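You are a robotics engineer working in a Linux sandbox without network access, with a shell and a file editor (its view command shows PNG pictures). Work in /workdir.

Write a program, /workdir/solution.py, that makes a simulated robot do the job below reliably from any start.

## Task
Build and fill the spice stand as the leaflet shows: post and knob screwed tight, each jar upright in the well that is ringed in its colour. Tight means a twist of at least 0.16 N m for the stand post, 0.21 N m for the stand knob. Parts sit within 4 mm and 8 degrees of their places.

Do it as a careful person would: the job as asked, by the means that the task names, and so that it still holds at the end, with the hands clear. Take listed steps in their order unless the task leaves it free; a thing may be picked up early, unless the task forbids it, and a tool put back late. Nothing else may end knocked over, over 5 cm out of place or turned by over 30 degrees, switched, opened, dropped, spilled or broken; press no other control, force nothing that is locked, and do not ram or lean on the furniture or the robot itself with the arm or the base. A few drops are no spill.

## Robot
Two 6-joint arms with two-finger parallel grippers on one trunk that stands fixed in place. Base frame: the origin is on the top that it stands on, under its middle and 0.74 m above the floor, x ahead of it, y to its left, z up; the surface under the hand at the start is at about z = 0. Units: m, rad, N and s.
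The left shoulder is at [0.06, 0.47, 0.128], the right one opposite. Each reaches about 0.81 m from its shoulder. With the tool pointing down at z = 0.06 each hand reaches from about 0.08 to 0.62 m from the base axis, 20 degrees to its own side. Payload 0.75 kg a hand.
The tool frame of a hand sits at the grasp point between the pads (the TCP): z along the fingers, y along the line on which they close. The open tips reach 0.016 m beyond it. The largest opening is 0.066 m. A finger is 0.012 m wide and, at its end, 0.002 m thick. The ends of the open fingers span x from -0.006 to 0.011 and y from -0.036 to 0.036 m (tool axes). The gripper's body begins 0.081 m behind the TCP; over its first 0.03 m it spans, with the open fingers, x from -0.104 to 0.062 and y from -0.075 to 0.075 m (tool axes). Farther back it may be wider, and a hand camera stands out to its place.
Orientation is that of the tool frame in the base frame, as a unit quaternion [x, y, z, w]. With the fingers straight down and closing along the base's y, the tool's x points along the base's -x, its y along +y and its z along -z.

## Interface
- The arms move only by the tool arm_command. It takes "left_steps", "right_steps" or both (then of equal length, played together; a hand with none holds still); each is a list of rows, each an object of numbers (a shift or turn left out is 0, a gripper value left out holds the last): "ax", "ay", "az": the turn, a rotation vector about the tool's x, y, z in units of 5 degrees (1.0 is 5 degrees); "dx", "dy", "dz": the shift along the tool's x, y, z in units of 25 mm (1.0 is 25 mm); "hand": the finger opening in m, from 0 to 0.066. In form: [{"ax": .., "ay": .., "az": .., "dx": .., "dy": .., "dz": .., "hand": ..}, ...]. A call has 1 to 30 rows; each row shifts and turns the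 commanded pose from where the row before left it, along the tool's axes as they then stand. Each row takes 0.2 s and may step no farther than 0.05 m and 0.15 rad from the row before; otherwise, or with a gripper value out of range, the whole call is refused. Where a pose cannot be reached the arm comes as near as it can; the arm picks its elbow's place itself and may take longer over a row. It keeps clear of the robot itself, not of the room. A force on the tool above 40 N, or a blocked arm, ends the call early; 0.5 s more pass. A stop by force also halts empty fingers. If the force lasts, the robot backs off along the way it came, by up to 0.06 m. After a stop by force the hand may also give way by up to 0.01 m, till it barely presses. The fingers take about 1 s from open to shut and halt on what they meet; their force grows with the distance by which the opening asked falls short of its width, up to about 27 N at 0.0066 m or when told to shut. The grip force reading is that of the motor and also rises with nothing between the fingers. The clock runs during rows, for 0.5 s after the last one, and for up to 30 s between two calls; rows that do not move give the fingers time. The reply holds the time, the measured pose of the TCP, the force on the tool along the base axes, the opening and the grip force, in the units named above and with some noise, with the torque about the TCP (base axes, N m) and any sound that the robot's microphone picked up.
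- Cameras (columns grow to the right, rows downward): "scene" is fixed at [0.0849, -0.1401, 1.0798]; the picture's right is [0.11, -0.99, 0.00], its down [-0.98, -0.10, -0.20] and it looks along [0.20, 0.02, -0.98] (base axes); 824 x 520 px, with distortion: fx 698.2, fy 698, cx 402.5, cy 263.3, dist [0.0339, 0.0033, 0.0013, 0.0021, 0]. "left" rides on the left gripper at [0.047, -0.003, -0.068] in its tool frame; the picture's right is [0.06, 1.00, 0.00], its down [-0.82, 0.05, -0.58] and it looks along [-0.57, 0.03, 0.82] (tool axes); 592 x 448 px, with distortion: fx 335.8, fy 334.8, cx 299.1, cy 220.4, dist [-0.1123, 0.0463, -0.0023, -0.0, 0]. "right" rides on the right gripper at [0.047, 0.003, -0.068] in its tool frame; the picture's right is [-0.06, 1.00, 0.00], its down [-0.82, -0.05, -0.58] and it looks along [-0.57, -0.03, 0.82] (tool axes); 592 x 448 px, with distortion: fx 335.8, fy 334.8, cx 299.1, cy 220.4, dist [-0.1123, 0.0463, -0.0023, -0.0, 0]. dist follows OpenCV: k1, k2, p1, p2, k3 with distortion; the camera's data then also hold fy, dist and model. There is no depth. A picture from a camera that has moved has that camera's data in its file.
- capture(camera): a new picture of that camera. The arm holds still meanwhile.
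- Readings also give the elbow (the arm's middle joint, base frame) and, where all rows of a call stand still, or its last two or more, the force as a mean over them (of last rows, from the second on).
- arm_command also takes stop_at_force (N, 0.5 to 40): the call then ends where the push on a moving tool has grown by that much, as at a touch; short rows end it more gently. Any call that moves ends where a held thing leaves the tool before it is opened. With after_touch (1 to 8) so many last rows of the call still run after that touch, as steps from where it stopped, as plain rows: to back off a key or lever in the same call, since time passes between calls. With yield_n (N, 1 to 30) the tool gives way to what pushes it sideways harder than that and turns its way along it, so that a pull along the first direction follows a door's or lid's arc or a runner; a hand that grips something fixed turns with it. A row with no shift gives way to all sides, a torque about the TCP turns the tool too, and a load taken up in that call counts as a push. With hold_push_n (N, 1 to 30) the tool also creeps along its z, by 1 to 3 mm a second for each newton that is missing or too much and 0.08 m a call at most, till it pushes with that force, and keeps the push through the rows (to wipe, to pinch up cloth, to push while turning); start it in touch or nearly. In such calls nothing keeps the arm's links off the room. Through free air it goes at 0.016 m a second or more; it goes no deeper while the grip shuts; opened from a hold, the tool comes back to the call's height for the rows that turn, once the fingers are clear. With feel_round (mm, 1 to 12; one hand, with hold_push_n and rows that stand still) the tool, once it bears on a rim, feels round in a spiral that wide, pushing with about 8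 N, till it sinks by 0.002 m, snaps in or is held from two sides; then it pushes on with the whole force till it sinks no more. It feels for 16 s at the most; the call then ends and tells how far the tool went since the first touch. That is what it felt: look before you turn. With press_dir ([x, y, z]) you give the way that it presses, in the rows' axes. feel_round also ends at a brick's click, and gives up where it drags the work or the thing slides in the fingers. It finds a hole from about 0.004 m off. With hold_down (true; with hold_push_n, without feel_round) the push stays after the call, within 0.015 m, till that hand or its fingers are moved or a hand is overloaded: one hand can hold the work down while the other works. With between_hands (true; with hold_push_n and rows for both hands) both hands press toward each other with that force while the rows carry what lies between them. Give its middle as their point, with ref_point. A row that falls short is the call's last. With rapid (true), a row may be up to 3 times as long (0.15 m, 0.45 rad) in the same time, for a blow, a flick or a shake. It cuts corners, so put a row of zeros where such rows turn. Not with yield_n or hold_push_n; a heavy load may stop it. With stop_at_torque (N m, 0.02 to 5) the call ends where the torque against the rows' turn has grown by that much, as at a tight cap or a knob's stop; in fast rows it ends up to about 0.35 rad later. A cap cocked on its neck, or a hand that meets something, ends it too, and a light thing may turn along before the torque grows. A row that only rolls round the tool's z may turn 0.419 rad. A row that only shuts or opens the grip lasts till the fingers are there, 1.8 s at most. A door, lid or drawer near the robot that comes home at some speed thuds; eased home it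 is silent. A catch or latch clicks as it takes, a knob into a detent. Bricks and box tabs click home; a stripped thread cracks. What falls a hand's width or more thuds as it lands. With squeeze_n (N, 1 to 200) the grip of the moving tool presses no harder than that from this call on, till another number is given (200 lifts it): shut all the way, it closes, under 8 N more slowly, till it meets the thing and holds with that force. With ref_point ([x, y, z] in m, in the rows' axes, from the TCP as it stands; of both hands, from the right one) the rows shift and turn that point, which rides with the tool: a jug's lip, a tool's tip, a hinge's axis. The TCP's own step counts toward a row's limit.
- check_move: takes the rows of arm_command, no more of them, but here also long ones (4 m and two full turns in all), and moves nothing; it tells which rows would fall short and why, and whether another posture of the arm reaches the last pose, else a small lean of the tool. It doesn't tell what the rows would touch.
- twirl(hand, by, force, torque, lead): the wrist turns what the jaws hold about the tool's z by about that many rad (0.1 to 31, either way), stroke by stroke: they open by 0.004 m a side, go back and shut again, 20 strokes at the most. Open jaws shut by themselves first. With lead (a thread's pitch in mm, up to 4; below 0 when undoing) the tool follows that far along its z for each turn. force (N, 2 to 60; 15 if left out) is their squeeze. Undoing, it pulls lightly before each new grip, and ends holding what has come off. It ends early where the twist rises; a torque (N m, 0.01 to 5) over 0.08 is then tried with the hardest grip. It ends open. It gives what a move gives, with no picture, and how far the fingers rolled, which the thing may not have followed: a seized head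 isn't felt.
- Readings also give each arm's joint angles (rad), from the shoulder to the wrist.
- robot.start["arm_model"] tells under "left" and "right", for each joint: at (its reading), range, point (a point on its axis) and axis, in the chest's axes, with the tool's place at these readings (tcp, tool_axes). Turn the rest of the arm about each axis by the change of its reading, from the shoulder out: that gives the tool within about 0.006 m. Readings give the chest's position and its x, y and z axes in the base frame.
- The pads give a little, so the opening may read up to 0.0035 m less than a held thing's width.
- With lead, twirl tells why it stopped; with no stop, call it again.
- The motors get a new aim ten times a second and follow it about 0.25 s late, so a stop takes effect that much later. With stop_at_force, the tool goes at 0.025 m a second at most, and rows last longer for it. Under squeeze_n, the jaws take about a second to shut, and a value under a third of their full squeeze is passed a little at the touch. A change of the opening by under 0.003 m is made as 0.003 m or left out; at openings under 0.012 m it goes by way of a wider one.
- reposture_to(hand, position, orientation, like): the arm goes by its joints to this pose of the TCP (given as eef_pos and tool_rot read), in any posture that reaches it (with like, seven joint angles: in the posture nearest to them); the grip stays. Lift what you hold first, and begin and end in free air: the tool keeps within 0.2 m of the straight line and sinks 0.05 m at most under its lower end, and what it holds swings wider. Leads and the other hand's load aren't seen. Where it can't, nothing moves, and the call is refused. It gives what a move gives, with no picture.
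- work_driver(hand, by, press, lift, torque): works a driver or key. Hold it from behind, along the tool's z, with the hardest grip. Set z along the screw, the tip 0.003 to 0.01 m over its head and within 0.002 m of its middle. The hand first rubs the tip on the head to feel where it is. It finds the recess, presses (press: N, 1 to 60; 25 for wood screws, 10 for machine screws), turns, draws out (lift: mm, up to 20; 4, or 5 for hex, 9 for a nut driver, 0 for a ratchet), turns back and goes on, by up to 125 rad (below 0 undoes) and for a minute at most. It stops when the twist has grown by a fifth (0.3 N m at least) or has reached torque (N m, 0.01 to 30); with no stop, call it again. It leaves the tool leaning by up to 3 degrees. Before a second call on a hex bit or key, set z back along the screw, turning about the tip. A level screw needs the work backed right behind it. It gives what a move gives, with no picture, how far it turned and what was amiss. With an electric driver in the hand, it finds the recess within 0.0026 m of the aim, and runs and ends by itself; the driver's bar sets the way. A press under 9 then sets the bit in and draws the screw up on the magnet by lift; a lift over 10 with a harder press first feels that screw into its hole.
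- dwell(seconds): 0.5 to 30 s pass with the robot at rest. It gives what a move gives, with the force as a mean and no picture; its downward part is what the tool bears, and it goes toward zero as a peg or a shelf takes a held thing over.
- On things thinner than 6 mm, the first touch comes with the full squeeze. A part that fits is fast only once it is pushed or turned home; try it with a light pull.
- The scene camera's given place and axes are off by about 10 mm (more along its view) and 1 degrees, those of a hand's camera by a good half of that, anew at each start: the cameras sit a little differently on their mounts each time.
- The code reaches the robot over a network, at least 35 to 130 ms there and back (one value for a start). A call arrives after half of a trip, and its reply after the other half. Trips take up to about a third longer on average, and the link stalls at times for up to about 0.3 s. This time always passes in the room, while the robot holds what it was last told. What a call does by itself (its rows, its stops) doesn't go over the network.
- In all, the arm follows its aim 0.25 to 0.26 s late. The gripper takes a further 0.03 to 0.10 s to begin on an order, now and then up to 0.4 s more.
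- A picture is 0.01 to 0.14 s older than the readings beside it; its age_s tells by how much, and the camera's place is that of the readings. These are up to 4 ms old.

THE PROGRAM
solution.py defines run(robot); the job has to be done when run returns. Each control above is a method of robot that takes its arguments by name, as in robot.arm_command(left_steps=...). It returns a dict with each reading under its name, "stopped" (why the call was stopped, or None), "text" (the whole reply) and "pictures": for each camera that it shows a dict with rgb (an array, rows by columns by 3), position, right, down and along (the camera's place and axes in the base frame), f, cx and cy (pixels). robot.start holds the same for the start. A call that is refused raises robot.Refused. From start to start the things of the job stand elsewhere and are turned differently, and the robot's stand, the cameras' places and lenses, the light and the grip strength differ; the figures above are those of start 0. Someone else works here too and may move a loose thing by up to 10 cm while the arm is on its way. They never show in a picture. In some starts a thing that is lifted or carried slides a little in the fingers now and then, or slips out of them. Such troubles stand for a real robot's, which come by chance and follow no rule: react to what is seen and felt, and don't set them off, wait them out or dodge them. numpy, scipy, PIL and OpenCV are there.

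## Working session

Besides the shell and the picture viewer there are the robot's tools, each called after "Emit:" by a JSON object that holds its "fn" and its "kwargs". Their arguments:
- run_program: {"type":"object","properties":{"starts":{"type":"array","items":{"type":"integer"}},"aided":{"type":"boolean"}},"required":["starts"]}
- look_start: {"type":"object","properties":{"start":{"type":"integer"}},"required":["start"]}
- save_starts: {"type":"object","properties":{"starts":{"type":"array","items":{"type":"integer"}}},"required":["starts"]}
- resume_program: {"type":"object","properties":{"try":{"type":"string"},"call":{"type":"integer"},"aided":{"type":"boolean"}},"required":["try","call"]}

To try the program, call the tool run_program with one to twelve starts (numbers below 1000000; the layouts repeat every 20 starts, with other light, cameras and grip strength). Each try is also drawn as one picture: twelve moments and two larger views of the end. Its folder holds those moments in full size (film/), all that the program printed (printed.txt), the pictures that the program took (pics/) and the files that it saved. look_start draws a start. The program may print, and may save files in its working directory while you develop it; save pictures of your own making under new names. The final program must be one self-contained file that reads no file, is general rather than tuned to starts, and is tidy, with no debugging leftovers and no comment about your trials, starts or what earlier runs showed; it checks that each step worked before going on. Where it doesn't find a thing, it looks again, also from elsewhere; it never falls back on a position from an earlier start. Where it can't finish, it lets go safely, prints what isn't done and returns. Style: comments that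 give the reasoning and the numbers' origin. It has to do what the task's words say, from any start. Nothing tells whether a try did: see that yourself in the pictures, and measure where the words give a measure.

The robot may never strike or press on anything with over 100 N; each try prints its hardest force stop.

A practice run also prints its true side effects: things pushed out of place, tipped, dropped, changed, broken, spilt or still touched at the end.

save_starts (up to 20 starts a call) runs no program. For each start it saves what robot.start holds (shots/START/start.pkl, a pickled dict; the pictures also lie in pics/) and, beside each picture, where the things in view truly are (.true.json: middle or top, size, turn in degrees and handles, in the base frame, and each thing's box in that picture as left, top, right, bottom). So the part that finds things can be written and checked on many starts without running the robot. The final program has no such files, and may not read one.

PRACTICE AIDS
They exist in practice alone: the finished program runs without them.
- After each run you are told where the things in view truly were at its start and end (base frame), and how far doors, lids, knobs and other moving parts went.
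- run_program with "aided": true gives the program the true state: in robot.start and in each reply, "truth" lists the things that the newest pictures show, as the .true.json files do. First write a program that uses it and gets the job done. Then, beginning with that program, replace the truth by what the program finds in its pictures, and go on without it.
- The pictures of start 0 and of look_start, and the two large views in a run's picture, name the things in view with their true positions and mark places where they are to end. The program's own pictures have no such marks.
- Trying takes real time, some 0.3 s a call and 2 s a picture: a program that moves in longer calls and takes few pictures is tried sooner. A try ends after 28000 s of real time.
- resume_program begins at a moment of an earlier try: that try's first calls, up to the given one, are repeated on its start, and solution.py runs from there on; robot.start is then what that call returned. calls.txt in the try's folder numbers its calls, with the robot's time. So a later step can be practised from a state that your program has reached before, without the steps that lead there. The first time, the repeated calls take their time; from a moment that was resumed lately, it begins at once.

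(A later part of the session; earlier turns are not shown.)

```bash
cd /workdir && cat src/i_job.py
```

```text
# ---------------------------------------------------------------------------------------------
# The job

class Job:
    SHOULDERS = {"left": (0.06, 0.47, 0.128), "right": (0.06, -0.47, 0.128)}
    TWIST = {POST: 0.22, KNOB: 0.28}  # A third over the least that counts as tight, in N m.
    PITCH = 1.25     # Of an M8 thread, in mm.
    THREAD = 0.0055  # How far over its seat a screwed part comes to rest on the thread.

    def __init__(self, robot):
        self.robot, self.room = robot, Room(self.SHOULDERS.values())
        self.places = self.room.places
        self.arms = [Arm(robot, side, Linkage(at), self.room)
                     for side, at in self.SHOULDERS.items()]
        self.lookout = Lookout(robot, self.room, self.arms)
        self.came_from = None  # Where the part in hand was taken.

    def seat(self, part):
        plate, place, _ = SEATS[part]
        return self.places[plate] @ place

    def posture(self, arm, part, T, in_hand, gap, rise):
        tool, _ = best_posture(arm, part, T, in_hand, gap, rise)
        if tool is None:
            raise Trouble(f"the {arm.side} hand has no room for the {part.name}")
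        return tool

    # Taking and leaving

    def see(self, arm, part, others=()):
        """Measure a part and others from where the hand is; all must be where they were."""
        self.lookout.unsure.add(part)
        self.lookout.review(arm.look(), {part, *others})
        if self.lookout.unsure:
            raise Trouble("not where expected: " + names(self.lookout.unsure))

    def centre(self, arm, part, grip):
        """With the open fingers round a part, put them right by what the camera shows."""
        within = 0.001 if part in self.TWIST else 0.002
        for _ in range(4):
            self.see(arm, part)
            T = self.posture(arm, part, self.places[part], grip.in_hand, grip.wide, 0.0)
            if apart(T, arm.tool()) < 1.2 * within and abs((T - arm.tool())[2, 3]) < 0.004:
                return
            arm.settle(T, within)

    def approach(self, arm, part, grip):
        """Look at a part from close by, then lower the open fingers round it."""
        def tool():
            return self.posture(arm, part, self.places[part], grip.in_hand, grip.wide, 0.02)

        arm.grip(grip.wide)
        T = self.posture(arm, part, self.places[part], grip.in_hand, grip.wide, 0.02)
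        back = T @ shift(z=-0.075)
        arm.travel(back if arm.clearance(arm.linkage.joints(back)) > 0.01 else arm.above(T, 0.06))
        self.see(arm, part, self.lookout.loose_parts(self.places[part], 0.2))
        T = tool()
        arm.travel(arm.above(T, 0.05))
        if arm.slide(T, stop_at_force=25):
            raise Trouble(f"the hand met something on its way down to the {part.name}")
        self.centre(arm, part, grip)

    def pick(self, arm, part, grip):
        self.approach(arm, part, grip)
        arm.grip(0.0)
        self.came_from = self.places.pop(part)
        arm.held, arm.grip_used, arm.in_hand = part, grip, inverse(arm.tool()) @ self.came_from
        self.check_hold(arm)
        arm.rise(0.05)
        self.check_hold(arm)

    @staticmethod
    def holds(arm):
        # The pads give by up to 3.5 mm, and their slope takes up to 3 mm more.
        return -0.009 < arm.gap - arm.grip_used.width < 0.003

    def check_hold(self, arm):
        if not self.holds(arm):
            raise Trouble(f"the fingers stand {arm.gap * 1000:.0f} mm apart: "
                          f"they don't hold the {arm.held.name}")

    def let_go(self, arm, T):
        """Open the fingers and rise; the part is then expected at T."""
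        part = arm.held
        arm.grip(arm.grip_used.narrow)
        arm.held = None
        self.room.put(part, T)
        self.lookout.unsure.add(part)
        arm.rise(0.04)

    # Putting in place

    def sight(self, arm, watcher):
        """The held part's offset from its seat, and the seat, from one picture by the watcher."""
        plate, place, _ = SEATS[arm.held]
        view = watcher.look()
        if watcher is not arm:
            view.tool = arm.tool()
            view = view.without(arm.shapes())
        self.check_hold(arm)
        self.lookout.measure_held(arm, view)
        fit, shown = self.lookout.near(view, plate, 0.008)
        if fit:
            self.room.put(plate, fit.pose)
        elif shown > 0.2:
            self.lookout.unsure.add(plate)
            raise Trouble(f"the {plate.name} is not where it was")
        seat = (fit.pose if fit else self.places[plate]) @ place
        return inverse(seat) @ view.tool @ arm.in_hand, seat

    def align(self, arm, watcher):
        """Bring the held part over its stud or well. Gives the tool's pose for its seat."""
        part, height = arm.held, hover(arm.held)

        def tool(seat):
            return self.posture(arm, part, seat, arm.in_hand, arm.grip_used.narrow, height)

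        # The chamfers catch 2 mm on a stud and 3.5 mm in a well; each move errs by 0.8 mm.
        within = 0.0013 if part in JARS.values() else 0.0008
        for attempt in range(7):
            off, seat = self.sight(arm, watcher)
            T = tool(seat)
            if (np.hypot(*off[:2, 3]) < within + 0.00015 * attempt
                    and abs(off[2, 3] - height) < 0.004 and lean(off) < 2 * DEG):
                return T
            if off[2, 3] < height - 0.004:
                arm.rise(height + 0.008 - off[2, 3])
            arm.slide(shift(z=height) @ T)
            arm.settle(shift(z=height) @ T, within, arm.in_hand[:3, 3])
        raise Trouble(f"the {part.name} can't be brought over its place")

    def lower(self, arm, watcher, rest):
        """Carry the held part to its stud or well and lower it till it rests this far over its
        seat. Gives its pose there."""
        part, entry = arm.held, SEATS[arm.held][2]
        T = self.posture(arm, part, self.seat(part), arm.in_hand, arm.grip_used.narrow, hover(part))
        arm.travel(arm.above(T, hover(part) + 0.025))
        for _ in range(4):
            T = self.align(arm, watcher)
            # The first step is short, so that a part which lands on the rim is hardly pressed.
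            for step, height in enumerate((entry - 0.006, rest - 0.002, rest - 0.002)):
                arm.slide(shift(z=height) @ T, stop_at_force=25)
                off, seat = self.sight(arm, watcher)
                if off[2, 3] > entry - 0.0025:
                    break
                if step and off[2, 3] < rest + 0.003:
                    return seat @ off
                arm.trim[2] -= np.clip(off[2, 3] - height, -0.004, 0.004)
            arm.rise(hover(part) + 0.01 - off[2, 3])
        raise Trouble(f"the {part.name} doesn't go down into its place")

    def misfit(self, part, off):
        """What is amiss with a part at this offset from its seat, or None. The task allows 4 mm
        and 8 degrees; the rest is left for the error of the measurement."""
        turn = np.linalg.norm(to_vector(off)[3:]) if isinstance(part, Plate) else lean(off)
        distance = np.linalg.norm(apply(off, part.middle) - part.middle)
        if distance > 0.003 or turn > 5 * DEG:
            return f"the {part.name} is {distance * 1000:.0f} mm and {turn / DEG:.0f} degrees off"
        return None

    def check_seat(self, view, part):
        """Count a part to the stand if this picture shows it in its place."""
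        plate, place, _ = SEATS[part]
        on, fit = self.lookout.near(view, plate, 0.008)[0], self.lookout.near(view, part, 0.006)[0]
        if not fit:
            raise Trouble(f"the {part.name} is not seen in its place")
        amiss = self.misfit(part, inverse((on.pose if on else self.places[plate]) @ place) @ fit.pose)
        if amiss:
            self.room.put(part, fit.pose)
            raise Trouble(amiss)
        self.accept(part)

    def accept(self, part):
        self.places[part] = self.seat(part)
        self.room.stand.add(part)
        self.lookout.unsure.discard(part)

    def tighten(self, arm, part, grip):
        """Screw down the part that stands on its stud between the fingers."""
        for _ in range(6):
            arm.read(self.robot.twirl(hand=arm.side, by=31, force=20, lead=self.PITCH,
                                      torque=self.TWIST[part]))
            arm.lose_command()
            tight = "twist" in (arm.reply["stopped"] or "")
            arm.grip(grip.wide)
            if tight:
                arm.rise(0.03)
                return self.check_seat(arm.look(), part)
            self.lookout.review(arm.look(), [SEATS[part][0]])
            self.centre(arm, part, grip)
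        raise Trouble(f"the {part.name} doesn't get tight")

    def post_watcher(self, arm):
        """The held tier fills its own hand's picture, so the other hand watches from the side."""
        watcher = next(other for other in self.arms if other is not arm)
        target = self.places[FOOT][:3, 3] + 0.09 * UP
        for view in self.lookout.views_of(target, self.room.stand, 0.36, [45], [watcher]):
            fit, _ = self.lookout.near(view, FOOT)
            if fit:
                self.room.put(FOOT, fit.pose)
                return watcher
        self.lookout.unsure.add(FOOT)
        raise Trouble(f"the {watcher.side} hand can't watch the post")

    # Setting down elsewhere

    def put_aside(self, arm, spot):
        part = arm.held

        def tool():
            return self.posture(arm, part, spot, arm.in_hand, arm.grip_used.narrow, 0.03)

        arm.travel(arm.above(tool(), 0.04))
        self.lookout.measure_held(arm, arm.look())
        T = tool()
        arm.slide(shift(z=0.012) @ T)
        arm.settle(shift(z=0.012) @ T, 0.004)
        arm.slide(shift(z=-0.002) @ T, stop_at_force=25)
        self.let_go(arm, spot)
        self.see(arm, part)

    def spare_spots(self, part):
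        """Places where a part can stand on a flat, bare surface: those of one tint all round in
        the scene camera's picture, away from all that is recorded."""
        self.lookout.make_way()
        view = self.lookout.scene()
        spots = grid((0.19, 0.45), (-0.4, 0.4), 0.01) + 0.002 * UP
        rings = np.vstack([r * circle(16) for r in np.array([0.3, 0.7, 1]) * (part.radius + 0.014)])
        tints = tint(view.colours(view.pixels(spots[:, None] + rings)))
        even = np.nan_to_num(abs(tints - tints.mean(axis=1, keepdims=True)).max(axis=(1, 2)), nan=1)
        room = self.room.clearance(spots[:, None] + 0.015 * UP, -1, [part]) - part.radius
        spots = spots[(even < 0.035) & (room > 0.025)]
        # Those that both arms reach best come first.
        spots = spots[np.argsort(np.max([np.linalg.norm(spots - arm.linkage.shoulder, axis=1)
                                         for arm in self.arms], axis=0))]
        while len(spots):
            yield shift(*spots[0] + (part.height if isinstance(part, Plate) else 0) * UP)
            spots = spots[np.linalg.norm(spots - spots[0], axis=1) > 0.04]

    def tilts(self, part):
        """The tool's tilts in degrees for putting a part in place. Screwing needs none."""
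        return [0] if part in self.TWIST else [0, 10, 20, 30, 40]

    def relay(self, part, better_than):
        """Stand a part upright where an arm can take it on to its place, if that makes for two
        moves that are rated better than this. Tells whether it did."""
        lying = lean(self.places[part]) > 45 * DEG
        tilts, moves = [-50, 50, 60, 70] if lying else [-20, 0, 10, 20, 30, 40], []
        for spot in self.spare_spots(part):
            first = best_move(self.arms, part, self.places[part], spot, tilts)
            second = first and best_move(self.arms, part, spot, self.seat(part), self.tilts(part))
            if second:
                moves.append((min(first[0], second[0]), *first[1:], spot))
            if len(moves) == 3:
                break
        rating, arm, grip, spot = max(moves, key=lambda m: m[0], default=(-1, None, None, None))
        if rating <= better_than:
            return False
        self.pick(arm, part, grip)
        self.put_aside(arm, spot)
        return True

    # The order of work

    def install(self, part):
        """Take a part a step on toward its place, from wherever it is."""
        off = inverse(self.seat(part)) @ self.places[part]
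        if part not in self.TWIST and not self.misfit(part, off):
            return self.accept(part)
        on_stud = (part in self.TWIST and np.hypot(*off[:2, 3]) < 0.004 and lean(off) < 5 * DEG
                   and abs(off[2, 3]) < self.THREAD + 0.003)
        move = best_move(self.arms, part, self.places[part], self.seat(part), self.tilts(part))
        rating, arm, grip = move or (-1, None, None)
        # With less than 6 mm to spare, a way in two moves may be the safer one.
        if rating < 0.006 and not on_stud and self.relay(part, rating + 0.004):
            return None
        if not move:
            raise Trouble(f"there is no way to bring the {part.name} to its place")
        self.lookout.make_way(arm)
        if on_stud:
            self.approach(arm, part, grip)
            return self.tighten(arm, part, grip)
        watcher = self.post_watcher(arm) if part is TIER else arm
        self.pick(arm, part, grip)
        if part in self.TWIST:
            self.room.put(part, self.lower(arm, watcher, self.THREAD))
            arm.held = None
            return self.tighten(arm, part, grip)
        self.lower(arm, watcher, 0.0)
        self.let_go(arm, self.seat(part))
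        view = watcher.look()
        return self.check_seat(view if watcher is arm else view.without(arm.shapes()), part)

    def recover(self):
        """After a trouble: get the hands clear and empty, and doubt what may have been hit."""
        for arm in self.arms:
            arm.read(self.robot.dwell(seconds=0.5))
            if arm.held and not self.holds(arm):
                part, arm.held = arm.held, None
                below = shift(*(arm.tool() @ arm.in_hand)[:2, 3], self.came_from[2, 3])
                self.room.put(part, below)
                self.lookout.unsure.update(self.lookout.loose_parts(below, 0.15), [FOOT])
                arm.grip(arm.grip_used.narrow)
            if arm.clearance(arm.q()) < arm.MARGIN:
                arm.rise(0.05)
        for arm in self.arms:
            if arm.held:
                self.free_hand(arm)

    def free_hand(self, arm):
        part = arm.held
        back = [self.came_from] if lean(self.came_from) == 0 else []
        for spot in itertools.chain(back, self.spare_spots(part)):
            if best_posture(arm, part, spot, arm.in_hand, arm.grip_used.narrow, 0.03)[0] is not None:
                self.lookout.make_way(arm)
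                return self.put_aside(arm, spot)
        raise Trouble(f"there is no place to set the {part.name} down")

    def next_part(self):
        """The next part in the leaflet's order. Wells far from the jars' side are filled first."""
        for step in STEPS:
            left = [part for part in step if part not in self.room.stand]
            if left:
                return min(left, key=lambda part: self.seat(part)[1, 3])
        return None

    def work(self):
        calibrated, tries, troubled = False, collections.Counter(), False
        while not calibrated or self.next_part():
            part = calibrated and self.next_part()
            tries[part] += 1
            if tries[part] > 10:
                break
            try:
                if troubled:
                    self.recover()
                    troubled = False
                if calibrated:
                    self.lookout.make_sure()
                    self.install(part)
                else:
                    self.lookout.calibrate()
                    calibrated = True
            except (Trouble, self.robot.Refused) as trouble:
                print("Trouble:", trouble)
                troubled = True
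        self.lookout.make_way()
        undone = set(SEATS) - self.room.stand
        print("Not in place: " + names(undone) if undone else "The stand is built and filled.")


def run(robot):
    Job(robot).work()
```

```bash
cd /workdir && cat src/c_vision.py; cat spy.py lg.sh dump.py ed.py build.sh
```

```text
# ---------------------------------------------------------------------------------------------
# Finding and measuring parts in pictures

class View:
    """One picture. `pose` is the camera's, with x to the right, y down and z along the view."""

    def __init__(self, picture, gain=1.0):
        self.lens = {k: picture[k] for k in ("f", "fy", "cx", "cy", "dist")}
        self.rgb = cv2.GaussianBlur((picture["rgb"] * gain).astype(np.float32), (0, 0), 0.6)
        u, _, v = np.linalg.svd(np.array([picture[k] for k in ("right", "down", "along")]).T)
        self.pose = pose(u @ v, picture["position"])

    def project(self, points):
        """Pixels of points given in the camera's frame; those far out of view land outside."""
        depth = np.maximum(points[..., 2], 1e-3)
        x, y = np.clip(points[..., 0] / depth, -2, 2), np.clip(points[..., 1] / depth, -2, 2)
        k1, k2, p1, p2, k3 = self.lens["dist"]
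        r = x * x + y * y
        gain = np.polyval([k3, k2, k1, 1], np.minimum(r, 2))
        u = x * gain + 2 * p1 * x * y + p2 * (r + 2 * x * x)
        v = y * gain + p1 * (r + 2 * y * y) + 2 * p2 * x * y
        return np.stack([self.lens["cx"] + self.lens["f"] * u,
                         self.lens["cy"] + self.lens["fy"] * v], axis=-1)

    def pixels(self, points):
        return self.project(apply(inverse(self.pose), points))

    def colours(self, pixels, image=None):
        """The picture at these pixels (rows by columns by 2); NaN where nothing can be seen."""
        return cv2.remap(self.rgb if image is None else image, pixels.astype(np.float32), None,
                         cv2.INTER_LINEAR, borderValue=(np.nan,) * 4)

    def shows(self, points):
        """The share of these points that lie in the picture and are not blotted out."""
        return np.isfinite(self.colours(self.pixels(points)[None])[..., 0]).mean()

    def without(self, things):
        """A copy with convex things, each given by points on it, blotted out: their edges then
        mislead no fit, and what they hide is not missed."""
        mask = np.zeros(self.rgb.shape[:2], np.uint8)
        for points in things:
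            points = apply(inverse(self.pose), points)
            points = points[points[:, 2] > 0.005]
            if len(points):
                corners = self.project(points).round().astype(np.int32)
                cv2.fillConvexPoly(mask, cv2.convexHull(corners), 1)
        view = copy.copy(self)
        view.rgb = self.rgb.copy()
        view.rgb[cv2.dilate(mask, np.ones((5, 5), np.uint8)) > 0] = np.nan
        return view


def edge_pixels(view, to_camera, points, along, inward):
    """Where edge points fall in the picture, and the normals there, away from the paint."""
    at = view.project(to_camera(points))
    along = unit(view.project(to_camera(points + 1e-4 * along)) - at)
    normal = np.stack([-along[..., 1], along[..., 0]], axis=-1)
    inward = view.project(to_camera(points + 1e-3 * inward)) - at
    return at, normal * -np.sign((normal * inward).sum(-1, keepdims=True))


def nearest_edges(view, at, normal, reach, paints, behind):
    """Look up to `reach` pixels along each normal for a step with the right paint on its inner
    side. Gives each step's offset, its merit (0 to 1), and whether that place was in sight."""
    s = np.arange(-reach - 2.5, reach + 2.6, 0.5)
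    line = at[:, None] + s[:, None] * normal[:, None]
    across = (normal[:, ::-1] * (1, -1))[:, None]
    rgb = sum(view.colours(line + k * across) for k in (-1, 0, 1)) / 3
    step = np.nan_to_num(np.linalg.norm(rgb[:, 4:] - rgb[:, :-4], axis=2))[:, 2:-2]
    before, here, after = step[:, :-2], step[:, 1:-1], step[:, 2:]
    inner, outer, s = rgb[:, 1:-9], rgb[:, 9:-1], s[5:-5]
    # A step of a tenth of the brightness is a full edge: grain stays below a third of that.
    contrast = np.minimum(here / (0.05 * np.linalg.norm(inner + outer, axis=2) + 4), 1)
    merit = ((here > before) & (here >= after)) * contrast ** 2 * likeness(inner, paints[:, None])
    if behind is not None:
        merit *= np.sqrt(likeness(outer, behind))
    merit = np.nan_to_num(merit)
    best = np.arange(len(at)), (merit * np.exp(-0.5 * (s / reach) ** 2)).argmax(axis=1)
    vertex = (before - after)[best] / ((before - 2 * here + after)[best] - 1e-6)
    in_sight = np.isfinite(rgb[:, len(s) // 2 + 2:len(s) // 2 + 9, 0]).all(axis=1)
    return s[best[1]] + 0.25 * vertex, merit[best], in_sight


class Fit:
    """A model's pose in a picture: how many of its edge points in sight were met and missed,
    and the covariance of the pose in the model's own frame."""

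    def __init__(self, T, hits=0, misses=1000, covariance=None):
        self.pose, self.hits, self.covariance = T, hits, covariance
        self.share, self.score = hits / (hits + misses), hits - misses


def fit_edges(view, model, guess, spread, reaches):
    """Draw the model's edges onto the picture's, looking this many pixels far in each round.
    `spread` tells how far each of the six pose values may be from the guess, in the model's
    frame."""
    start, spread, x = inverse(view.pose) @ guess, np.array(spread, float), np.zeros(6)
    # An edge is met within a pixel or, from close by, within the models' accuracy of 0.35 mm.
    close = max(1.0, 0.00035 * view.lens["f"] / np.linalg.norm(apply(start, model.middle)))
    for reach in np.maximum(reaches, 1.5 * close):
        T = start @ from_vector(x)
        points, along, inward, paints = model.edges(inverse(T)[:3, 3])
        at, normal = edge_pixels(view, lambda p: apply(T, p), points, along, inward)
        offset, merit, in_sight = nearest_edges(view, at, normal, np.round(2 * reach) / 2,
                                                paints, model.behind)
        met = merit > 0.15
        if met.sum() < 12:
            return Fit(guess)
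        points, normal, seen = points[met], normal[met], (at + offset[:, None] * normal)[met]

        def misses(x):
            return ((view.project(apply(start @ from_vector(x), points)) - seen) * normal).sum(1)

        miss = misses(x)
        slope = np.array([misses(x + 1e-5 * e) - miss for e in np.eye(6)]).T / 1e-5
        change = np.zeros(6)
        for width in (reach, reach / 2, reach / 3, reach / 4):
            # Neighbouring points share their errors, so each counts as good to 1 px only.
            weight = np.sqrt(merit[met]) / (1 + ((miss + slope @ change) / width) ** 2)
            knowledge = (slope.T * weight) @ slope + np.diag(spread ** -2)
            change = -np.linalg.solve(knowledge, (slope.T * weight) @ miss + x / spread ** 2)
        x = x + change
    hits = int((abs(misses(x)) < close).sum())
    return Fit(guess @ from_vector(x), hits, max(in_sight.sum() - hits, 1),
               np.linalg.inv(knowledge))


def find_fingers(view, gap, guess):
    """Fit the tool frame to the dark fingers. The camera may sit 15 mm off its given place."""
    fingers = Fingers(gap)
    shifts = np.array(list(itertools.product(np.arange(-0.018, 0.019, 0.002), repeat=3)))
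    T = inverse(view.pose) @ guess
    at, normal = edge_pixels(view, lambda p: apply(T, p + shifts[:, None]), *fingers.edges(None)[:3])
    light = np.log(view.rgb.sum(axis=2) + 30)
    # A grid step is about 7 px in the picture.
    steps = view.colours(at + 5 * normal, light) - view.colours(at - 5 * normal, light)
    ratings = np.clip(np.nan_to_num(steps), -0.5, 0.5).mean(axis=1)
    return max((fit_edges(view, fingers, guess @ shift(*s), [0.01] * 3 + [0.008] * 3, (9, 6, 3, 1.5))
                for s in shifts[np.argsort(-ratings)[:4]]), key=lambda f: f.hits)


def ring_candidates(top, colour, cell):
    """The likeliest middles (cell indices, merit) of a ring in a picture taken as from above."""
    off = np.nan_to_num(tint(top) - tint(PAINTS["wood"]))
    paint = tint(PAINTS[colour]) - tint(PAINTS["wood"])
    length = np.linalg.norm(paint)
    # A thin ring blurs into the wood round it: rate each pixel as a mixture of the two.
    along = off @ (paint / length)
    aside = (off ** 2).sum(-1) - along ** 2
    share = np.clip(along / length, 0, 1) * np.exp(-0.5 * aside / (0.025 + 0.15 * length) ** 2)
    share = np.pad(share, 20)
    widened = cv2.dilate(share, np.ones((3, 3)))

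    def moved(image, by):
        i, j = 20 + np.round(by[:2] / cell).astype(int)
        return image[i:i + top.shape[0], j:j + top.shape[1]]

    # In each direction the paint must be on the ring and neither inside nor outside it.
    merit = sum(np.clip(moved(widened, 0.0258 * d) - 0.1 - np.maximum(
        moved(share, 0.017 * d), moved(share, 0.034 * d)), 0, 0.3) for d in circle(16)) / 4.8
    merit = cv2.GaussianBlur(merit, (0, 0), 1)
    peaks = np.argwhere((merit == cv2.dilate(merit, np.ones((15, 15)))) & (merit > 0.2))
    return sorted(((p, merit[tuple(p)]) for p in peaks), key=lambda c: -c[1])[:4]


def find_plate(view, plate, height, region):
    """Search a region (x from, x to, y from, y to) for a level plate with its top at about this
    height. The vivid rings give the guess; all the rings give the fit."""
    cell = 0.002
    x, y = np.meshgrid(np.arange(*region[:2], cell), np.arange(*region[2:], cell), indexing="ij")
    top = view.colours(view.pixels(np.stack([x, y, 0 * x + height], axis=-1)))
    rings = [(complex(*plate.wells[c][:2]), complex(x[tuple(p)], y[tuple(p)]), merit)
             for c in plate.colours if c not in ("white", "black", "brown")
             for p, merit in ring_candidates(top, c, cell)]
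    guesses = {}
    for (well_a, seen_a, _), (well_b, seen_b, _) in itertools.combinations(rings, 2):
        turn = (seen_b - seen_a) / (well_b - well_a) if well_a != well_b else 0
        if 0.8 < abs(turn) < 1.25:
            middle = seen_a - turn * well_a
            agree = tuple(r for r in rings if abs(middle + turn * r[0] - r[1]) < 0.012)
            guesses[agree] = pose(rot_z(np.angle(turn)), (middle.real, middle.imag, height))
    fits = [Fit(None)]
    for agree in sorted(guesses, key=lambda g: -sum(r[2] ** 2 for r in g))[:3]:
        wells = np.array([(r[0].real, r[0].imag, 0) for r in agree])
        seen = view.pixels([(r[1].real, r[1].imag, height) for r in agree])

        def misses(v):
            drawn = view.pixels(apply(guesses[agree] @ from_vector(v), wells))
            return np.r_[(drawn - seen).ravel(), v[2] / 0.02, v[3:5] / 0.04]

        guess = guesses[agree] @ from_vector(least_squares(misses, np.zeros(6)).x)
        fits.append(fit_edges(view, plate, guess, [0.03] * 3 + [0.1] * 3, (8, 5, 3, 2, 1.5)))
    return max(fits, key=lambda f: f.hits)


def colour_gain(sightings):
    """The gains for red, green and blue that give the bare wood round the foot's stud its usual
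    colour, from pairs of a view and the foot's pose."""
    wood = [view.colours(view.pixels(apply(T, 0.024 * circle(24)))[None]) for view, T in sightings]
    return PAINTS["wood"] / np.nanmedian(wood, axis=(0, 1, 2))


def edge_maps(view, scale):
    """The picture at a smaller scale, and its edges (0 to 1) in eight directions, spread by a
    pixel so that a guess which is half a grid step off still meets them."""
    small = cv2.resize(view.rgb, None, fx=scale, fy=scale, interpolation=cv2.INTER_AREA)
    light = np.log(small + 20)
    du, dv = (np.nan_to_num(cv2.Sobel(light, -1, *d)) / 4 for d in ((1, 0), (0, 1)))
    maps = []
    for c, s, _ in circle(16)[:8]:
        across = np.linalg.norm(c * du + s * dv, axis=2)
        along = np.linalg.norm(s * du - c * dv, axis=2)
        maps.append(cv2.dilate(np.clip((across - 2 * along - 0.03) / 0.12, 0, 1), np.ones((3, 3))))
    return small, np.array(maps)


def rate_guesses(view, part, feet, axes, step):
    """Rate (0 to 1) many guesses of a turned part's place and axis by their edges and paint."""
    to_camera = inverse(view.pose)
    feet, axes = apply(to_camera, feet), axes @ to_camera[:3, :3].T
    middles = feet + axes * part.height / 2
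    distance = np.linalg.norm(middles, axis=1)
    scale = min(1.0, 2.2 * np.median(distance) / (step * view.lens["f"]))
    small, maps = edge_maps(view, scale)
    ratings = np.zeros(len(feet))
    in_view = (abs(view.project(middles) / view.rgb.shape[1::-1] - 0.5) < 0.6).all(axis=1)
    # The part looks the same from all round, so guesses seen at one elevation share one outline.
    rise = -(middles * axes).sum(axis=1) / distance
    toward = unit(-middles - (rise * distance)[:, None] * axes)
    frames = np.stack([toward, np.cross(axes, toward), axes], axis=1)
    band = np.round(np.arcsin(np.clip(rise, -1, 1)) / (8 * DEG))
    groups = [np.flatnonzero(in_view & (band == b)) for b in np.unique(band[in_view])]
    for k in (group[i:i + 3000] for group in groups for i in range(0, len(group), 3000)):
        b = band[k[0]]
        eye = np.median(distance[k]) * rot_y(-b * 8 * DEG)[:, 0] + UP * part.height / 2

        def placed(points):
            return feet[k, None] + points @ frames[k]

        points, paints = part.patches(eye)
        if len(points) < 2:
            continue
        rgb = view.colours((view.project(placed(points)) + 0.5) * scale - 0.5, small)
        # A few unseen points are always counted, so that a sliver of a part can't rate well.
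        paint = likeness(rgb, paints).sum(axis=1) / (np.isfinite(rgb[..., 0]).sum(axis=1) + 3)
        k, paint = k[paint > 0.2], paint[paint > 0.2]
        if len(k):
            at, normal = edge_pixels(view, placed, *part.edges(eye, 24)[:3])
            at = (at + 0.5) * scale - 0.5
            seen = np.isfinite(view.colours(at, small)[..., 0])
            u, v = np.clip(at.round(), 0, np.array(small.shape[1::-1]) - 1).astype(int).T
            way = np.round(np.arctan2(normal[..., 1], normal[..., 0]) / (np.pi / 8)).astype(int)
            edges = (maps[way.T % 8, v, u].T * seen).sum(axis=1) / (seen.sum(axis=1) + 8)
            ratings[k] = edges * np.sqrt(paint)
    return ratings


def paint_fits(view, part, T):
    """Whether the faces of a part at this pose show its paint, and no other jar's better."""
    points, paints = part.patches(apply(inverse(T), view.pose[:3, 3]))
    if len(points) < 3:
        return False
    rgb = view.colours(view.pixels(apply(T, points))[None])[0]
    seen = np.isfinite(rgb[:, 0])
    if seen.sum() < 3:
        return False
    own = likeness(rgb[seen], paints[seen]).mean()
    return own > 0.25 and all(likeness(rgb[seen], PAINTS[c]).mean() < 1.3 * own for c in JARS)


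def find_turned(view, part, feet, axes, step, spread, expected=None):
    """The best fit of a turned part from its expected pose and from guesses that lie about
    `step` apart, or None."""
    def guesses():
        if expected is not None:
            yield expected
        ratings = rate_guesses(view, part, feet, axes, step)
        tops = feet + part.height * axes
        for _ in range(5):
            k = ratings.argmax()
            if ratings[k] < 0.15:
                return
            yield pose(turn_onto(UP, axes[k]), feet[k])
            ratings[np.maximum(np.linalg.norm(feet - feet[k], axis=1),
                               np.linalg.norm(tops - tops[k], axis=1)) < 1.6 * step] = 0

    fits = []
    for guess in guesses():
        distance = np.linalg.norm(apply(guess, part.middle) - view.pose[:3, 3])
        reach = max(3.0, step * view.lens["f"] / distance)
        fit = fit_edges(view, part, guess, spread, (reach, reach / 2 + 1, 3, 2, 1.5))
        if fit.hits >= 25 and paint_fits(view, part, fit.pose):
            fits.append(fit)
            if fit.share > 0.85 and fit.hits > 60:
                break
    return max(fits, key=lambda f: f.score, default=None)



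import pickle, time, traceback
np.set_printoptions(precision=4, suppress=True, linewidth=220)
class Spy:
    def __init__(s,robot): s.robot=robot; s.start=robot.start; s.Refused=robot.Refused; s.truth={}; s.note(robot.start); s.n=0; s.t=0; s.shots=0
    def note(s,r):
        for t in r.get('truth',[]): s.truth[t['name']]=t
    def __getattr__(s,n):
        def f(**k):
            r=getattr(s.robot,n)(**k); s.note(r); s.n+=1; s.shots+=n=='capture'; s.t=r.get('time_s',s.t)
            odd=[l for l in r.get('text','').split('\n') if not l.startswith(('time_s','left_','right_','chest','left joints','right joints','head pan'))]
            if odd and n!='capture': print('    call',s.n,n,f't{s.t:.0f}',str(odd)[:400])
            return r
        return f
    def of(s,part):
        key=part.name.split()[0]
        c=[t for k,t in s.truth.items() if key in k.split() and 'tray' not in k and (k.endswith('jar') or k.endswith(key))]
        return c[0] if c else None
SPY=None
def err(part,T):
    t=SPY.of(part)
    if not t or T is None: return ''
    c=apply(T,{FOOT:(0,0,-0.006),TIER:(0,0,-0.01)}.get(part,(0,0,part.height/2)))
    return f"err {((c-t['centre'])*1000).round().astype(int)} tilt {lean(T)/DEG:.1f}/{t['tilt']}"+(f" yaw {bearing(T[:,0])/DEG:.1f}/{t['yaw']}" if isinstance(part,Plate) else '')
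def nm(a):
    if isinstance(a,Arm): return a.side
    if hasattr(a,'name'): return a.name
    if isinstance(a,Grip): return f'tilt{np.arccos(-a.in_hand[2,2])/DEG:.0f}'
    if isinstance(a,np.ndarray) and a.shape==(4,4): return str(a[:3,3].round(3))
    return ''
def trace(cls,name,after=None,head=True):
    f=getattr(cls,name)
    def g(self,*a,**k):
        if head: print(f'[{SPY.n} t{SPY.t:.0f} cpu{time.process_time():.0f}]',name,*[nm(x) for x in a],flush=True)
        r=f(self,*a,**k)
        if after: after(self,r,*a)
        return r
    setattr(cls,name,g)
def a_near(self,r,view,part,*a):
    f,sh=r; print(f'      {SPY.n} near',part.name,f'shown {sh:.2f}',*( (f.hits,f'{f.share:.2f}',err(part,f.pose)) if f else ('NONE',)))
def a_any(self,f,view,part,*a):
    print(f'      {SPY.n} anywhere',part.name,*( (f.hits,f'{f.share:.2f}',err(part,f.pose)) if f else ('NONE',)))
def a_held(self,r,arm,view):
    print(f'      {SPY.n} held',(arm.in_hand[:3,3]*1000).round(1),arm.in_hand[:3,2].round(3),r.hits,f'{r.share:.2f}','gap',arm.gap,err(arm.held,view.tool@arm.in_hand))
def a_sight(self,r,arm,w):
    o=r[0]; print(f'    {SPY.n} sight off',(r[1][:3,:3]@o[:3,3]*1000).round(1),f'{lean(o)/DEG:.1f} deg','F',arm.reply[arm.side+'_contact_force'])
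def a_seat(self,r,view,part):
    t=SPY.of(part); f=SPY.of(SEATS[part][0]); print('    SEATED',part.name,t and (t['centre'],t['tilt']),f and (f['centre'],f['yaw']))
def spy(robot):
    global SPY
    SPY=Spy(robot)
    import sys; sys.stdout=open('log.txt','w',buffering=1)
    look=Arm.look; scene=Lookout.scene; DUMP=open('views.pkl','wb')
    def dump(v,room,arm=None):
        pickle.dump(dict(n=SPY.n,shot=SPY.shots,lens=v.lens,pose=v.pose,tool=getattr(v,'tool',None),side=arm and arm.side,gap=arm and arm.gap,held=arm and arm.held and arm.held.name,in_hand=arm and arm.in_hand,
            places={p.name:T for p,T in room.places.items()},stand=[p.name for p in room.stand],truth=dict(SPY.truth),mask=np.packbits(np.isnan(v.rgb[...,0]))),DUMP); DUMP.flush(); return v
    Arm.look=lambda self: dump(look(self),self.room,self)
    Lookout.scene=lambda self: dump(scene(self),self.room)
    for n in ('install','pick','lower','put_aside','relay','recover','tighten','free_hand','post_watcher'):
        if hasattr(Job,n): trace(Job,n)
    for n in ('inspect','find','calibrate','survey'):
        if hasattr(Lookout,n): trace(Lookout,n)
    trace(Lookout,'near',a_near,False); trace(Lookout,'anywhere',a_any,False); trace(Lookout,'measure_held',a_held,False)
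    trace(Job,'sight',a_sight,False); trace(Job,'check_seat',a_seat,False)
    f=globals()['fit_linkages']
    def g(s,foot):
        t=time.process_time(); r=f(s,foot); print('   calib',[len(v) for v in s.values()],round(r[1],1),err(FOOT,r[0]),[(a.linkage.offsets/DEG).round(1) for a in s],round(time.process_time()-t,1)); return r
    globals()['fit_linkages']=g
    return SPY

def run(robot):
    robot=spy(robot)
    try: Job(robot).work()
    except Exception: traceback.print_exc(file=__import__('sys').stdout)
    print('END',SPY.n,SPY.t,SPY.shots,time.process_time())
#!/bin/bash
# brief log
grep -v -E '^      |sight off' runs/$1/log.txt | sed -e 's/  */ /g' | grep -v -E '\] (pick|lower|inspect)' | cut -c1-${2:-210}
from dbg import *
PARTS={p.name:p for p in [FOOT,TIER,POST,KNOB,*JARS.values()]}
def load(run):
    out={}; f=open(f'runs/{run}/views.pkl','rb'); pics=[p for p in sorted(glob.glob(f'runs/{run}/pics/*.png'),key=lambda p:int(p.split('/')[-1].split('_')[0])) if '/000_' not in p]
    while True:
        try: d=pickle.load(f)
        except Exception: break
        if d['shot']<=len(pics): d['path']=pics[d['shot']-1]; out[d['n']]=d
    return out
def view(d):
    v=View(loadpic(d['path'])); v.pose=d['pose']; v.tool=d['tool']; v.raw=loadpic(d['path'])['rgb']
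    v.rgb[np.unpackbits(d['mask'])[:v.rgb[...,0].size].reshape(v.rgb.shape[:2])>0]=np.nan; return v
def world(d):
    class A: pass
    room=Room([]); room.places.update({PARTS[n]:T.copy() for n,T in d['places'].items()}); room.stand={PARTS[n] for n in d['stand']}
    a=A(); a.held=PARTS.get(d['held']); a.in_hand=d['in_hand']; a.tool=lambda: d['tool']; a.gap=d['gap']
    return Lookout(None,room,[a]),a
def tr(d,part):
    key=part.name.split()[0]
    c=[t for k,t in d['truth'].items() if key in k.split() and 'tray' not in k and (k.endswith('jar') or k.endswith(key))]
    return c[0] if c else None
def over(v,part,T,im=None,sc=1):
    im=v.raw.copy() if im is None else im
    if sc!=1 and im.shape==v.raw.shape: im=big(im,sc)
    points,along,inward,paints=part.edges(apply(inverse(T),v.pose[:3,3])); C=inverse(v.pose)@T
    at,n=edge_pixels(v,lambda p:apply(C,p),points,along,inward); off,mer,ins=nearest_edges(v,at,n,1.5,paints,part.behind)
    for q,o,m,i in zip(at,off,mer,ins): cv2.circle(im,tuple(((q+.5)*sc-.5).round().astype(int).tolist()),2,(0,255,255) if m>.15 and abs(o)<1 else (255,0,0) if i else (255,255,0),-1)
    return im
def sub(path, old, new):
    path='/workdir/src/'+[f for f in __import__('os').listdir('/workdir/src') if f.startswith(path)][0] if '/' not in path else path
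    s=open(path).read(); assert s.count(old)==1,(path,old,s.count(old)); open(path,'w').write(s.replace(old,new))
def cut(path, a, b, new):
    path='/workdir/src/'+[f for f in __import__('os').listdir('/workdir/src') if f.startswith(path)][0]
    s=open(path).read(); i=s.index(a); j=s.index(b,i) if b else len(s); open(path,'w').write(s[:i]+new+s[j:])
#!/bin/bash
cd /workdir; cat src/*.py > lib.py; cat lib.py "$@" > solution.py; python3 -m py_compile solution.py
```

```bash
cd /workdir && ls runs/017_start4 && ./lg.sh 017_start4 260 | head -150
```

```text
calls.txt
film
film.png
log.txt
pics
printed.txt
solution.py
views.pkl
[0 t0 cpu1] calibrate
 calib [9, 9] 1.8 err [ 6 -2 0] tilt 0.0/0 yaw -86.7/-86.0 [array([ 0.4, 0.2, -0.1, -2.3, -2.1, 1.9]), array([-0.1, 0.1, 0.1, -0.7, -1.2, 0.3])] 0.8
[53 t104 cpu14] install post
[97 t158 cpu15] tighten right post tilt0
 call 98 twirl t223 ['fingers rolled: 2.845', 'strokes: 5']
 call 108 twirl t305 ['fingers rolled: 8.43', 'strokes: 7']
 call 124 twirl t383 ['fingers rolled: 5.044', 'strokes: 6']
 call 128 twirl t452 ['fingers rolled: 6.458', 'strokes: 6']
 call 137 twirl t502 ['fingers rolled: 1.536', 'strokes: 4', 'stopped: the arm has no room for the strokes']
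 call 166 twirl t560 ['fingers rolled: 0.576', 'strokes: 2', 'stopped: the twist at the wrist rose to the torque asked for']
 SEATED post ([0.331, -0.064, 0.098], 0) ([0.331, -0.064, 0.022], -87.0)
[169 t562 cpu17] install green jar
[169 t562 cpu17] relay green jar 
[180 t582 cpu19] put_aside left [0.19 0. 0.002]
[189 t594 cpu20] install green jar
[189 t594 cpu20] relay green jar 
[199 t615 cpu21] put_aside right [0.24 0.04 0.002]
[206 t624 cpu21] install green jar
 SEATED green jar ([0.335, -0.129, 0.048], 0) ([0.331, -0.064, 0.022], -87.0)
[232 t657 cpu23] install brown jar
 call 246 arm_command t678 ["right hand out of reach, approached as far as the arm can: row 5 (row 5: the arm would meet the robot's body; short by 0.009 m and 0.0 rad)"]
Trouble: the right arm was stopped on its way: out of reach
[246 t678 cpu24] recover
[248 t680 cpu24] free_hand right
[248 t680 cpu24] put_aside right [0.275 0.148 0.004]
[256 t689 cpu24] install brown jar
 SEATED brown jar ([0.275, -0.1, 0.048], 0) ([0.331, -0.064, 0.022], -87.0)
[276 t715 cpu25] install white jar
[276 t715 cpu25] relay white jar 
[287 t734 cpu27] put_aside left [0.19 0. 0.002]
[295 t747 cpu28] install white jar
[295 t747 cpu28] relay white jar 
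[305 t768 cpu29] put_aside right [0.24 0.04 0.002]
[312 t777 cpu30] install white jar
 SEATED white jar ([0.39, -0.092, 0.048], 0) ([0.331, -0.064, 0.022], -87.0)
[343 t814 cpu32] install yellow jar
 SEATED yellow jar ([0.273, -0.035, 0.048], 0) ([0.331, -0.064, 0.022], -87.0)
[367 t855 cpu34] install red jar
 SEATED red jar ([0.385, -0.028, 0.048], 0) ([0.331, -0.064, 0.022], -87.0)
[388 t882 cpu35] install blue jar
 SEATED blue jar ([0.327, 0.001, 0.048], 0) ([0.331, -0.064, 0.022], -87.0)
[411 t915 cpu36] install tier
[411 t915 cpu36] relay tier 
Trouble: there is no way to bring the tier to its place
[413 t920 cpu36] recover
[415 t922 cpu36] install tier
[415 t922 cpu36] post_watcher right
 SEATED tier ([0.33, -0.064, 0.143], 0) ([0.331, -0.064, 0.022], -87.0)
[448 t966 cpu38] install knob
Trouble: the knob is not seen in the fingers
[479 t1011 cpu39] recover
[482 t1016 cpu39] free_hand right
[482 t1016 cpu39] put_aside right [ 0.275 -0.26 0.004]
[490 t1030 cpu39] install knob
Trouble: the knob doesn't go down into its place
[570 t1116 cpu43] recover
[573 t1120 cpu43] free_hand right
[573 t1120 cpu43] put_aside right [ 0.275 -0.258 0.004]
[581 t1135 cpu44] install knob
[608 t1171 cpu45] tighten right knob tilt0
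 call 609 twirl t1213 ['stopped: the force on the tool changed by as much as was asked; the commanded pose is now the measured one', 'fingers rolled: 1.763', 'strokes: 3']
 call 622 twirl t1312 ['fingers rolled: 5.777', 'strokes: 6']
 call 630 twirl t1363 ['stopped: the force on the tool changed by as much as was asked; the commanded pose is now the measured one', 'fingers rolled: 2.129', 'strokes: 3']
 call 661 twirl t1467 ['fingers rolled: 0.925', 'strokes: 4']
 call 671 twirl t1556 ['fingers rolled: 3.334', 'strokes: 5']
 call 680 twirl t1630 ['fingers rolled: 0.052', 'strokes: 3']
Trouble: the knob doesn't get tight
[690 t1654 cpu47] recover
[693 t1659 cpu47] install knob
[704 t1670 cpu47] tighten right knob tilt0
 call 705 twirl t1706 ['fingers rolled: 2.688', 'strokes: 5', 'stopped: the arm has no room for the strokes']
 call 717 twirl t1800 ['fingers rolled: 3.002', 'strokes: 5']
 call 730 twirl t1896 ['fingers rolled: 2.845', 'strokes: 5']
 call 745 twirl t1988 ['fingers rolled: 4.939', 'strokes: 4']
 call 749 arm_command t1991 ['right hand out of reach, approached as far as the arm can: row 5 (row 5: joint 6 at its end (1 is at the shoulder); short by 0.003 m and 0.035 rad)']
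 call 750 arm_command t1992 ['right hand out of reach, approached as far as the arm can: row 1 (row 1: joint 6 at its end (1 is at the shoulder); short by 0.01 m and 0.052 rad)']
 call 751 arm_command t1993 ['right hand out of reach, approached as far as the arm can: row 1 (row 1: joint 6 at its end (1 is at the shoulder); short by 0.01 m and 0.052 rad)']
 call 752 arm_command t1994 ['right hand out of reach, approached as far as the arm can: row 1 (row 1: joint 6 at its end (1 is at the shoulder); short by 0.012 m and 0.052 rad)']
 call 753 arm_command t1994 ['right hand out of reach, approached as far as the arm can: row 1 (row 1: joint 6 at its end (1 is at the shoulder); short by 0.01 m and 0.052 rad)']
 call 754 arm_command t1995 ['right hand out of reach, approached as far as the arm can: row 1 (row 1: joint 6 at its end (1 is at the shoulder); short by 0.01 m and 0.052 rad)']
 call 778 twirl t2082 ['fingers rolled: 3.91', 'strokes: 6', 'stopped: the arm has no room for the strokes']
 call 795 twirl t2163 ['fingers rolled: 0.052', 'strokes: 3']
Trouble: the knob doesn't get tight
[805 t2186 cpu50] recover
[808 t2192 cpu50] install knob
[822 t2208 cpu50] tighten right knob tilt0
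 call 823 twirl t2279 ['fingers rolled: 4.922', 'strokes: 5']
 call 827 arm_command t2281 ['right hand out of reach, approached as far as the arm can: row 1 (row 1: joint 6 at its end (1 is at the shoulder); short by 0.015 m and 0.052 rad)']
 call 828 arm_command t2282 ['right hand out of reach, approached as far as the arm can: row 1 (row 1: joint 6 at its end (1 is at the shoulder); short by 0.01 m and 0.052 rad)']
 call 829 arm_command t2283 ['right hand out of reach, approached as far as the arm can: row 1 (row 1: joint 6 at its end (1 is at the shoulder); short by 0.007 m and 0.035 rad)']
 call 830 arm_command t2284 ['right hand out of reach, approached as far as the arm can: row 1 (row 1: joint 6 at its end (1 is at the shoulder); short by 0.011 m and 0.052 rad)']
 call 831 arm_command t2285 ['right hand out of reach, approached as far as the arm can: row 1 (row 1: joint 6 at its end (1 is at the shoulder); short by 0.011 m and 0.052 rad)']
 call 832 arm_command t2286 ['right hand out of reach, approached as far as the arm can: row 1 (row 1: joint 6 at its end (1 is at the shoulder); short by 0.007 m and 0.035 rad)']
 call 856 twirl t2365 ['stopped: the force on the tool changed by as much as was asked; the commanded pose is now the measured one', 'fingers rolled: 2.618', 'strokes: 2']
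 call 863 twirl t2398 ['fingers rolled: 1.082', 'strokes: 3', 'stopped: the twist at the wrist rose to the torque asked for']
 SEATED knob ([0.331, -0.064, 0.172], 0) ([0.331, -0.065, 0.143], -57.0)
[866 t2401 cpu52] install teal jar
[866 t2401 cpu52] relay teal jar 
[878 t2422 cpu54] put_aside left [ 0.19 -0.04 0.002]
 call 881 arm_command t2430 ["left hand out of reach, approached as far as the arm can: row 11 (row 11: the arm would meet the robot's body; short by 0.019 m and 0.017 rad)"]
Trouble: the left arm was stopped on its way: out of reach
[881 t2430 cpu55] recover
[883 t2432 cpu55] free_hand left
[883 t2432 cpu55] put_aside left [0.415 0.371 0.005]
[893 t2446 cpu56] install teal jar
Trouble: the teal jar doesn't go down into its place
[976 t2533 cpu61] recover
[979 t2537 cpu61] free_hand left
[979 t2537 cpu61] put_aside left [0.413 0.372 0.005]
[987 t2551 cpu61] install teal jar
 SEATED teal jar ([0.31, -0.119, 0.176], 0) ([0.331, -0.065, 0.143], -57.0)
[1017 t2591 cpu63] install pink jar
 SEATED pink jar ([0.376, -0.101, 0.176], 0) ([0.331, -0.065, 0.143], -57.0)
[1039 t2626 cpu64] install black jar
 SEATED black jar ([0.275, -0.062, 0.176], 0) ([0.331, -0.065, 0.143], -57.0)
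[1065 t2661 cpu66] install orange jar
 SEATED orange jar ([0.38, -0.034, 0.176], 0) ([0.331, -0.065, 0.143], -57.0)
[1098 t2707 cpu67] install purple jar
 SEATED purple jar ([0.316, -0.011, 0.176], 0) ([0.331, -0.065, 0.143], -57.0)
The stand is built and filled.
END 1124 2744.8 308 68.04850609
```

```bash
cd /workdir && ./lg.sh 017_start7 240 | head -130
```

```text
[0 t0 cpu0] calibrate
 calib [9, 9] 1.0 err [ 1 -3 0] tilt 0.0/0 yaw -87.5/-86.0 [array([-1.2, 0.2, -0. , 0.9, -3. , -2.6]), array([-1.7, 0.1, 0.1, 2. , 1.4, -1.2])] 0.9
[59 t120 cpu15] find tier
[64 t123 cpu15] install post
[81 t143 cpu17] tighten right post tilt0
 call 82 twirl t217 ['fingers rolled: 5.48', 'strokes: 5']
 call 90 twirl t287 ['fingers rolled: 5.864', 'strokes: 7']
 call 94 twirl t370 ['fingers rolled: 10.978', 'strokes: 5']
 call 102 twirl t429 ['fingers rolled: 2.827', 'strokes: 5', 'stopped: the twist at the wrist rose to the torque asked for']
 SEATED post ([0.332, -0.112, 0.098], 0) ([0.332, -0.112, 0.022], -86.0)
[105 t431 cpu17] install green jar
 SEATED green jar ([0.336, -0.177, 0.048], 0) ([0.332, -0.112, 0.022], -86.0)
[128 t464 cpu20] install brown jar
 SEATED brown jar ([0.277, -0.147, 0.048], 0) ([0.332, -0.112, 0.022], -86.0)
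[150 t494 cpu22] install white jar
 SEATED white jar ([0.392, -0.141, 0.048], 0) ([0.332, -0.112, 0.022], -86.0)
[177 t530 cpu24] install yellow jar
 SEATED yellow jar ([0.273, -0.082, 0.048], 0) ([0.332, -0.112, 0.022], -86.0)
[225 t587 cpu26] install red jar
 SEATED red jar ([0.387, -0.075, 0.048], 0) ([0.332, -0.112, 0.022], -86.0)
[258 t622 cpu27] install blue jar
 SEATED blue jar ([0.328, -0.046, 0.048], 0) ([0.332, -0.112, 0.022], -86.0)
[279 t652 cpu28] install tier
[279 t652 cpu28] relay tier 
Trouble: there is no way to bring the tier to its place
[281 t658 cpu28] recover
[283 t660 cpu28] install tier
[283 t660 cpu28] post_watcher right
 SEATED tier ([0.332, -0.112, 0.143], 0) ([0.332, -0.112, 0.022], -86.0)
[306 t692 cpu29] install knob
Trouble: the knob is not seen in the fingers
[325 t721 cpu30] recover
[328 t726 cpu30] free_hand right
[328 t726 cpu30] put_aside right [ 0.266 -0.312 0.004]
[336 t739 cpu30] install knob
[367 t772 cpu32] tighten right knob tilt0
 call 368 twirl t844 ['fingers rolled: 4.363', 'strokes: 5']
 call 376 twirl t907 ['fingers rolled: 5.236', 'strokes: 6', 'stopped: the arm has no room for the strokes']
 call 383 twirl t986 ['fingers rolled: 1.71', 'strokes: 4']
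 call 391 twirl t1067 ['fingers rolled: 3.368', 'strokes: 4']
 call 399 twirl t1140 ['fingers rolled: 1.082', 'strokes: 3']
 call 403 arm_command t1143 ['right hand out of reach, approached as far as the arm can: row 1 (row 1: joint 6 at its end (1 is at the shoulder); short by 0.012 m and 0.052 rad)']
 call 409 twirl t1257 ['fingers rolled: 4.59', 'strokes: 6']
Trouble: the knob doesn't get tight
[416 t1262 cpu34] recover
[419 t1268 cpu34] install knob
[428 t1276 cpu35] tighten right knob tilt0
 call 429 twirl t1350 ['fingers rolled: 5.76', 'strokes: 5']
 call 439 twirl t1443 ['fingers rolled: 5.62', 'strokes: 5']
 call 449 twirl t1513 ['fingers rolled: 5.777', 'strokes: 6', 'stopped: the twist at the wrist rose to the torque asked for']
 SEATED knob ([0.332, -0.112, 0.172], 0) ([0.333, -0.112, 0.143], -97.0)
[452 t1516 cpu35] install pink jar
[452 t1516 cpu35] relay pink jar 
Trouble: not where expected: black jar
[458 t1528 cpu37] recover
[469 t1547 cpu38] find black jar
[478 t1575 cpu41] install pink jar
[478 t1575 cpu41] relay pink jar 
[490 t1595 cpu43] put_aside left [ 0.19 -0.02 0.002]
[498 t1606 cpu43] install pink jar
[498 t1606 cpu43] relay pink jar 
[510 t1630 cpu45] put_aside left [0.25 0.11 0.002]
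[518 t1639 cpu45] install pink jar
[518 t1639 cpu46] relay pink jar 
[531 t1661 cpu47] put_aside left [ 0.19 -0.02 0.002]
[539 t1671 cpu48] install pink jar
[539 t1671 cpu48] relay pink jar 
 call 545 arm_command t1687 ["right hand out of reach, approached as far as the arm can: row 1 (row 1: the arm would meet the robot's body; short by 0.018 m and 0.0 rad)"]
Trouble: the right arm was stopped on its way: out of reach
[545 t1687 cpu50] recover
[547 t1689 cpu50] install pink jar
 call 549 arm_command t1691 ["right hand out of reach, approached as far as the arm can: row 1 (row 1: the arm would meet the robot's body; short by 0.021 m and 0.035 rad)"]
Trouble: the right arm was stopped on its way: out of reach
[549 t1691 cpu51] recover
[551 t1694 cpu51] install pink jar
 call 553 arm_command t1696 ["right hand out of reach, approached as far as the arm can: row 1 (row 1: the arm would meet the robot's body; short by 0.021 m and 0.035 rad)"]
Trouble: the right arm was stopped on its way: out of reach
[553 t1696 cpu51] recover
[555 t1698 cpu51] install pink jar
 call 557 arm_command t1700 ["right hand out of reach, approached as far as the arm can: row 1 (row 1: the arm would meet the robot's body; short by 0.021 m and 0.035 rad)"]
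Trouble: the right arm was stopped on its way: out of reach
[557 t1700 cpu51] recover
[559 t1702 cpu51] install pink jar
 call 561 arm_command t1704 ["right hand out of reach, approached as far as the arm can: row 1 (row 1: the arm would meet the robot's body; short by 0.021 m and 0.035 rad)"]
Trouble: the right arm was stopped on its way: out of reach
[561 t1704 cpu51] recover
[563 t1706 cpu51] install pink jar
 call 565 arm_command t1708 ["right hand out of reach, approached as far as the arm can: row 1 (row 1: the arm would meet the robot's body; short by 0.021 m and 0.017 rad)"]
Trouble: the right arm was stopped on its way: out of reach
Not in place: black jar, orange jar, pink jar, purple jar, teal jar
END 568 1714.8 183 51.468115818
```

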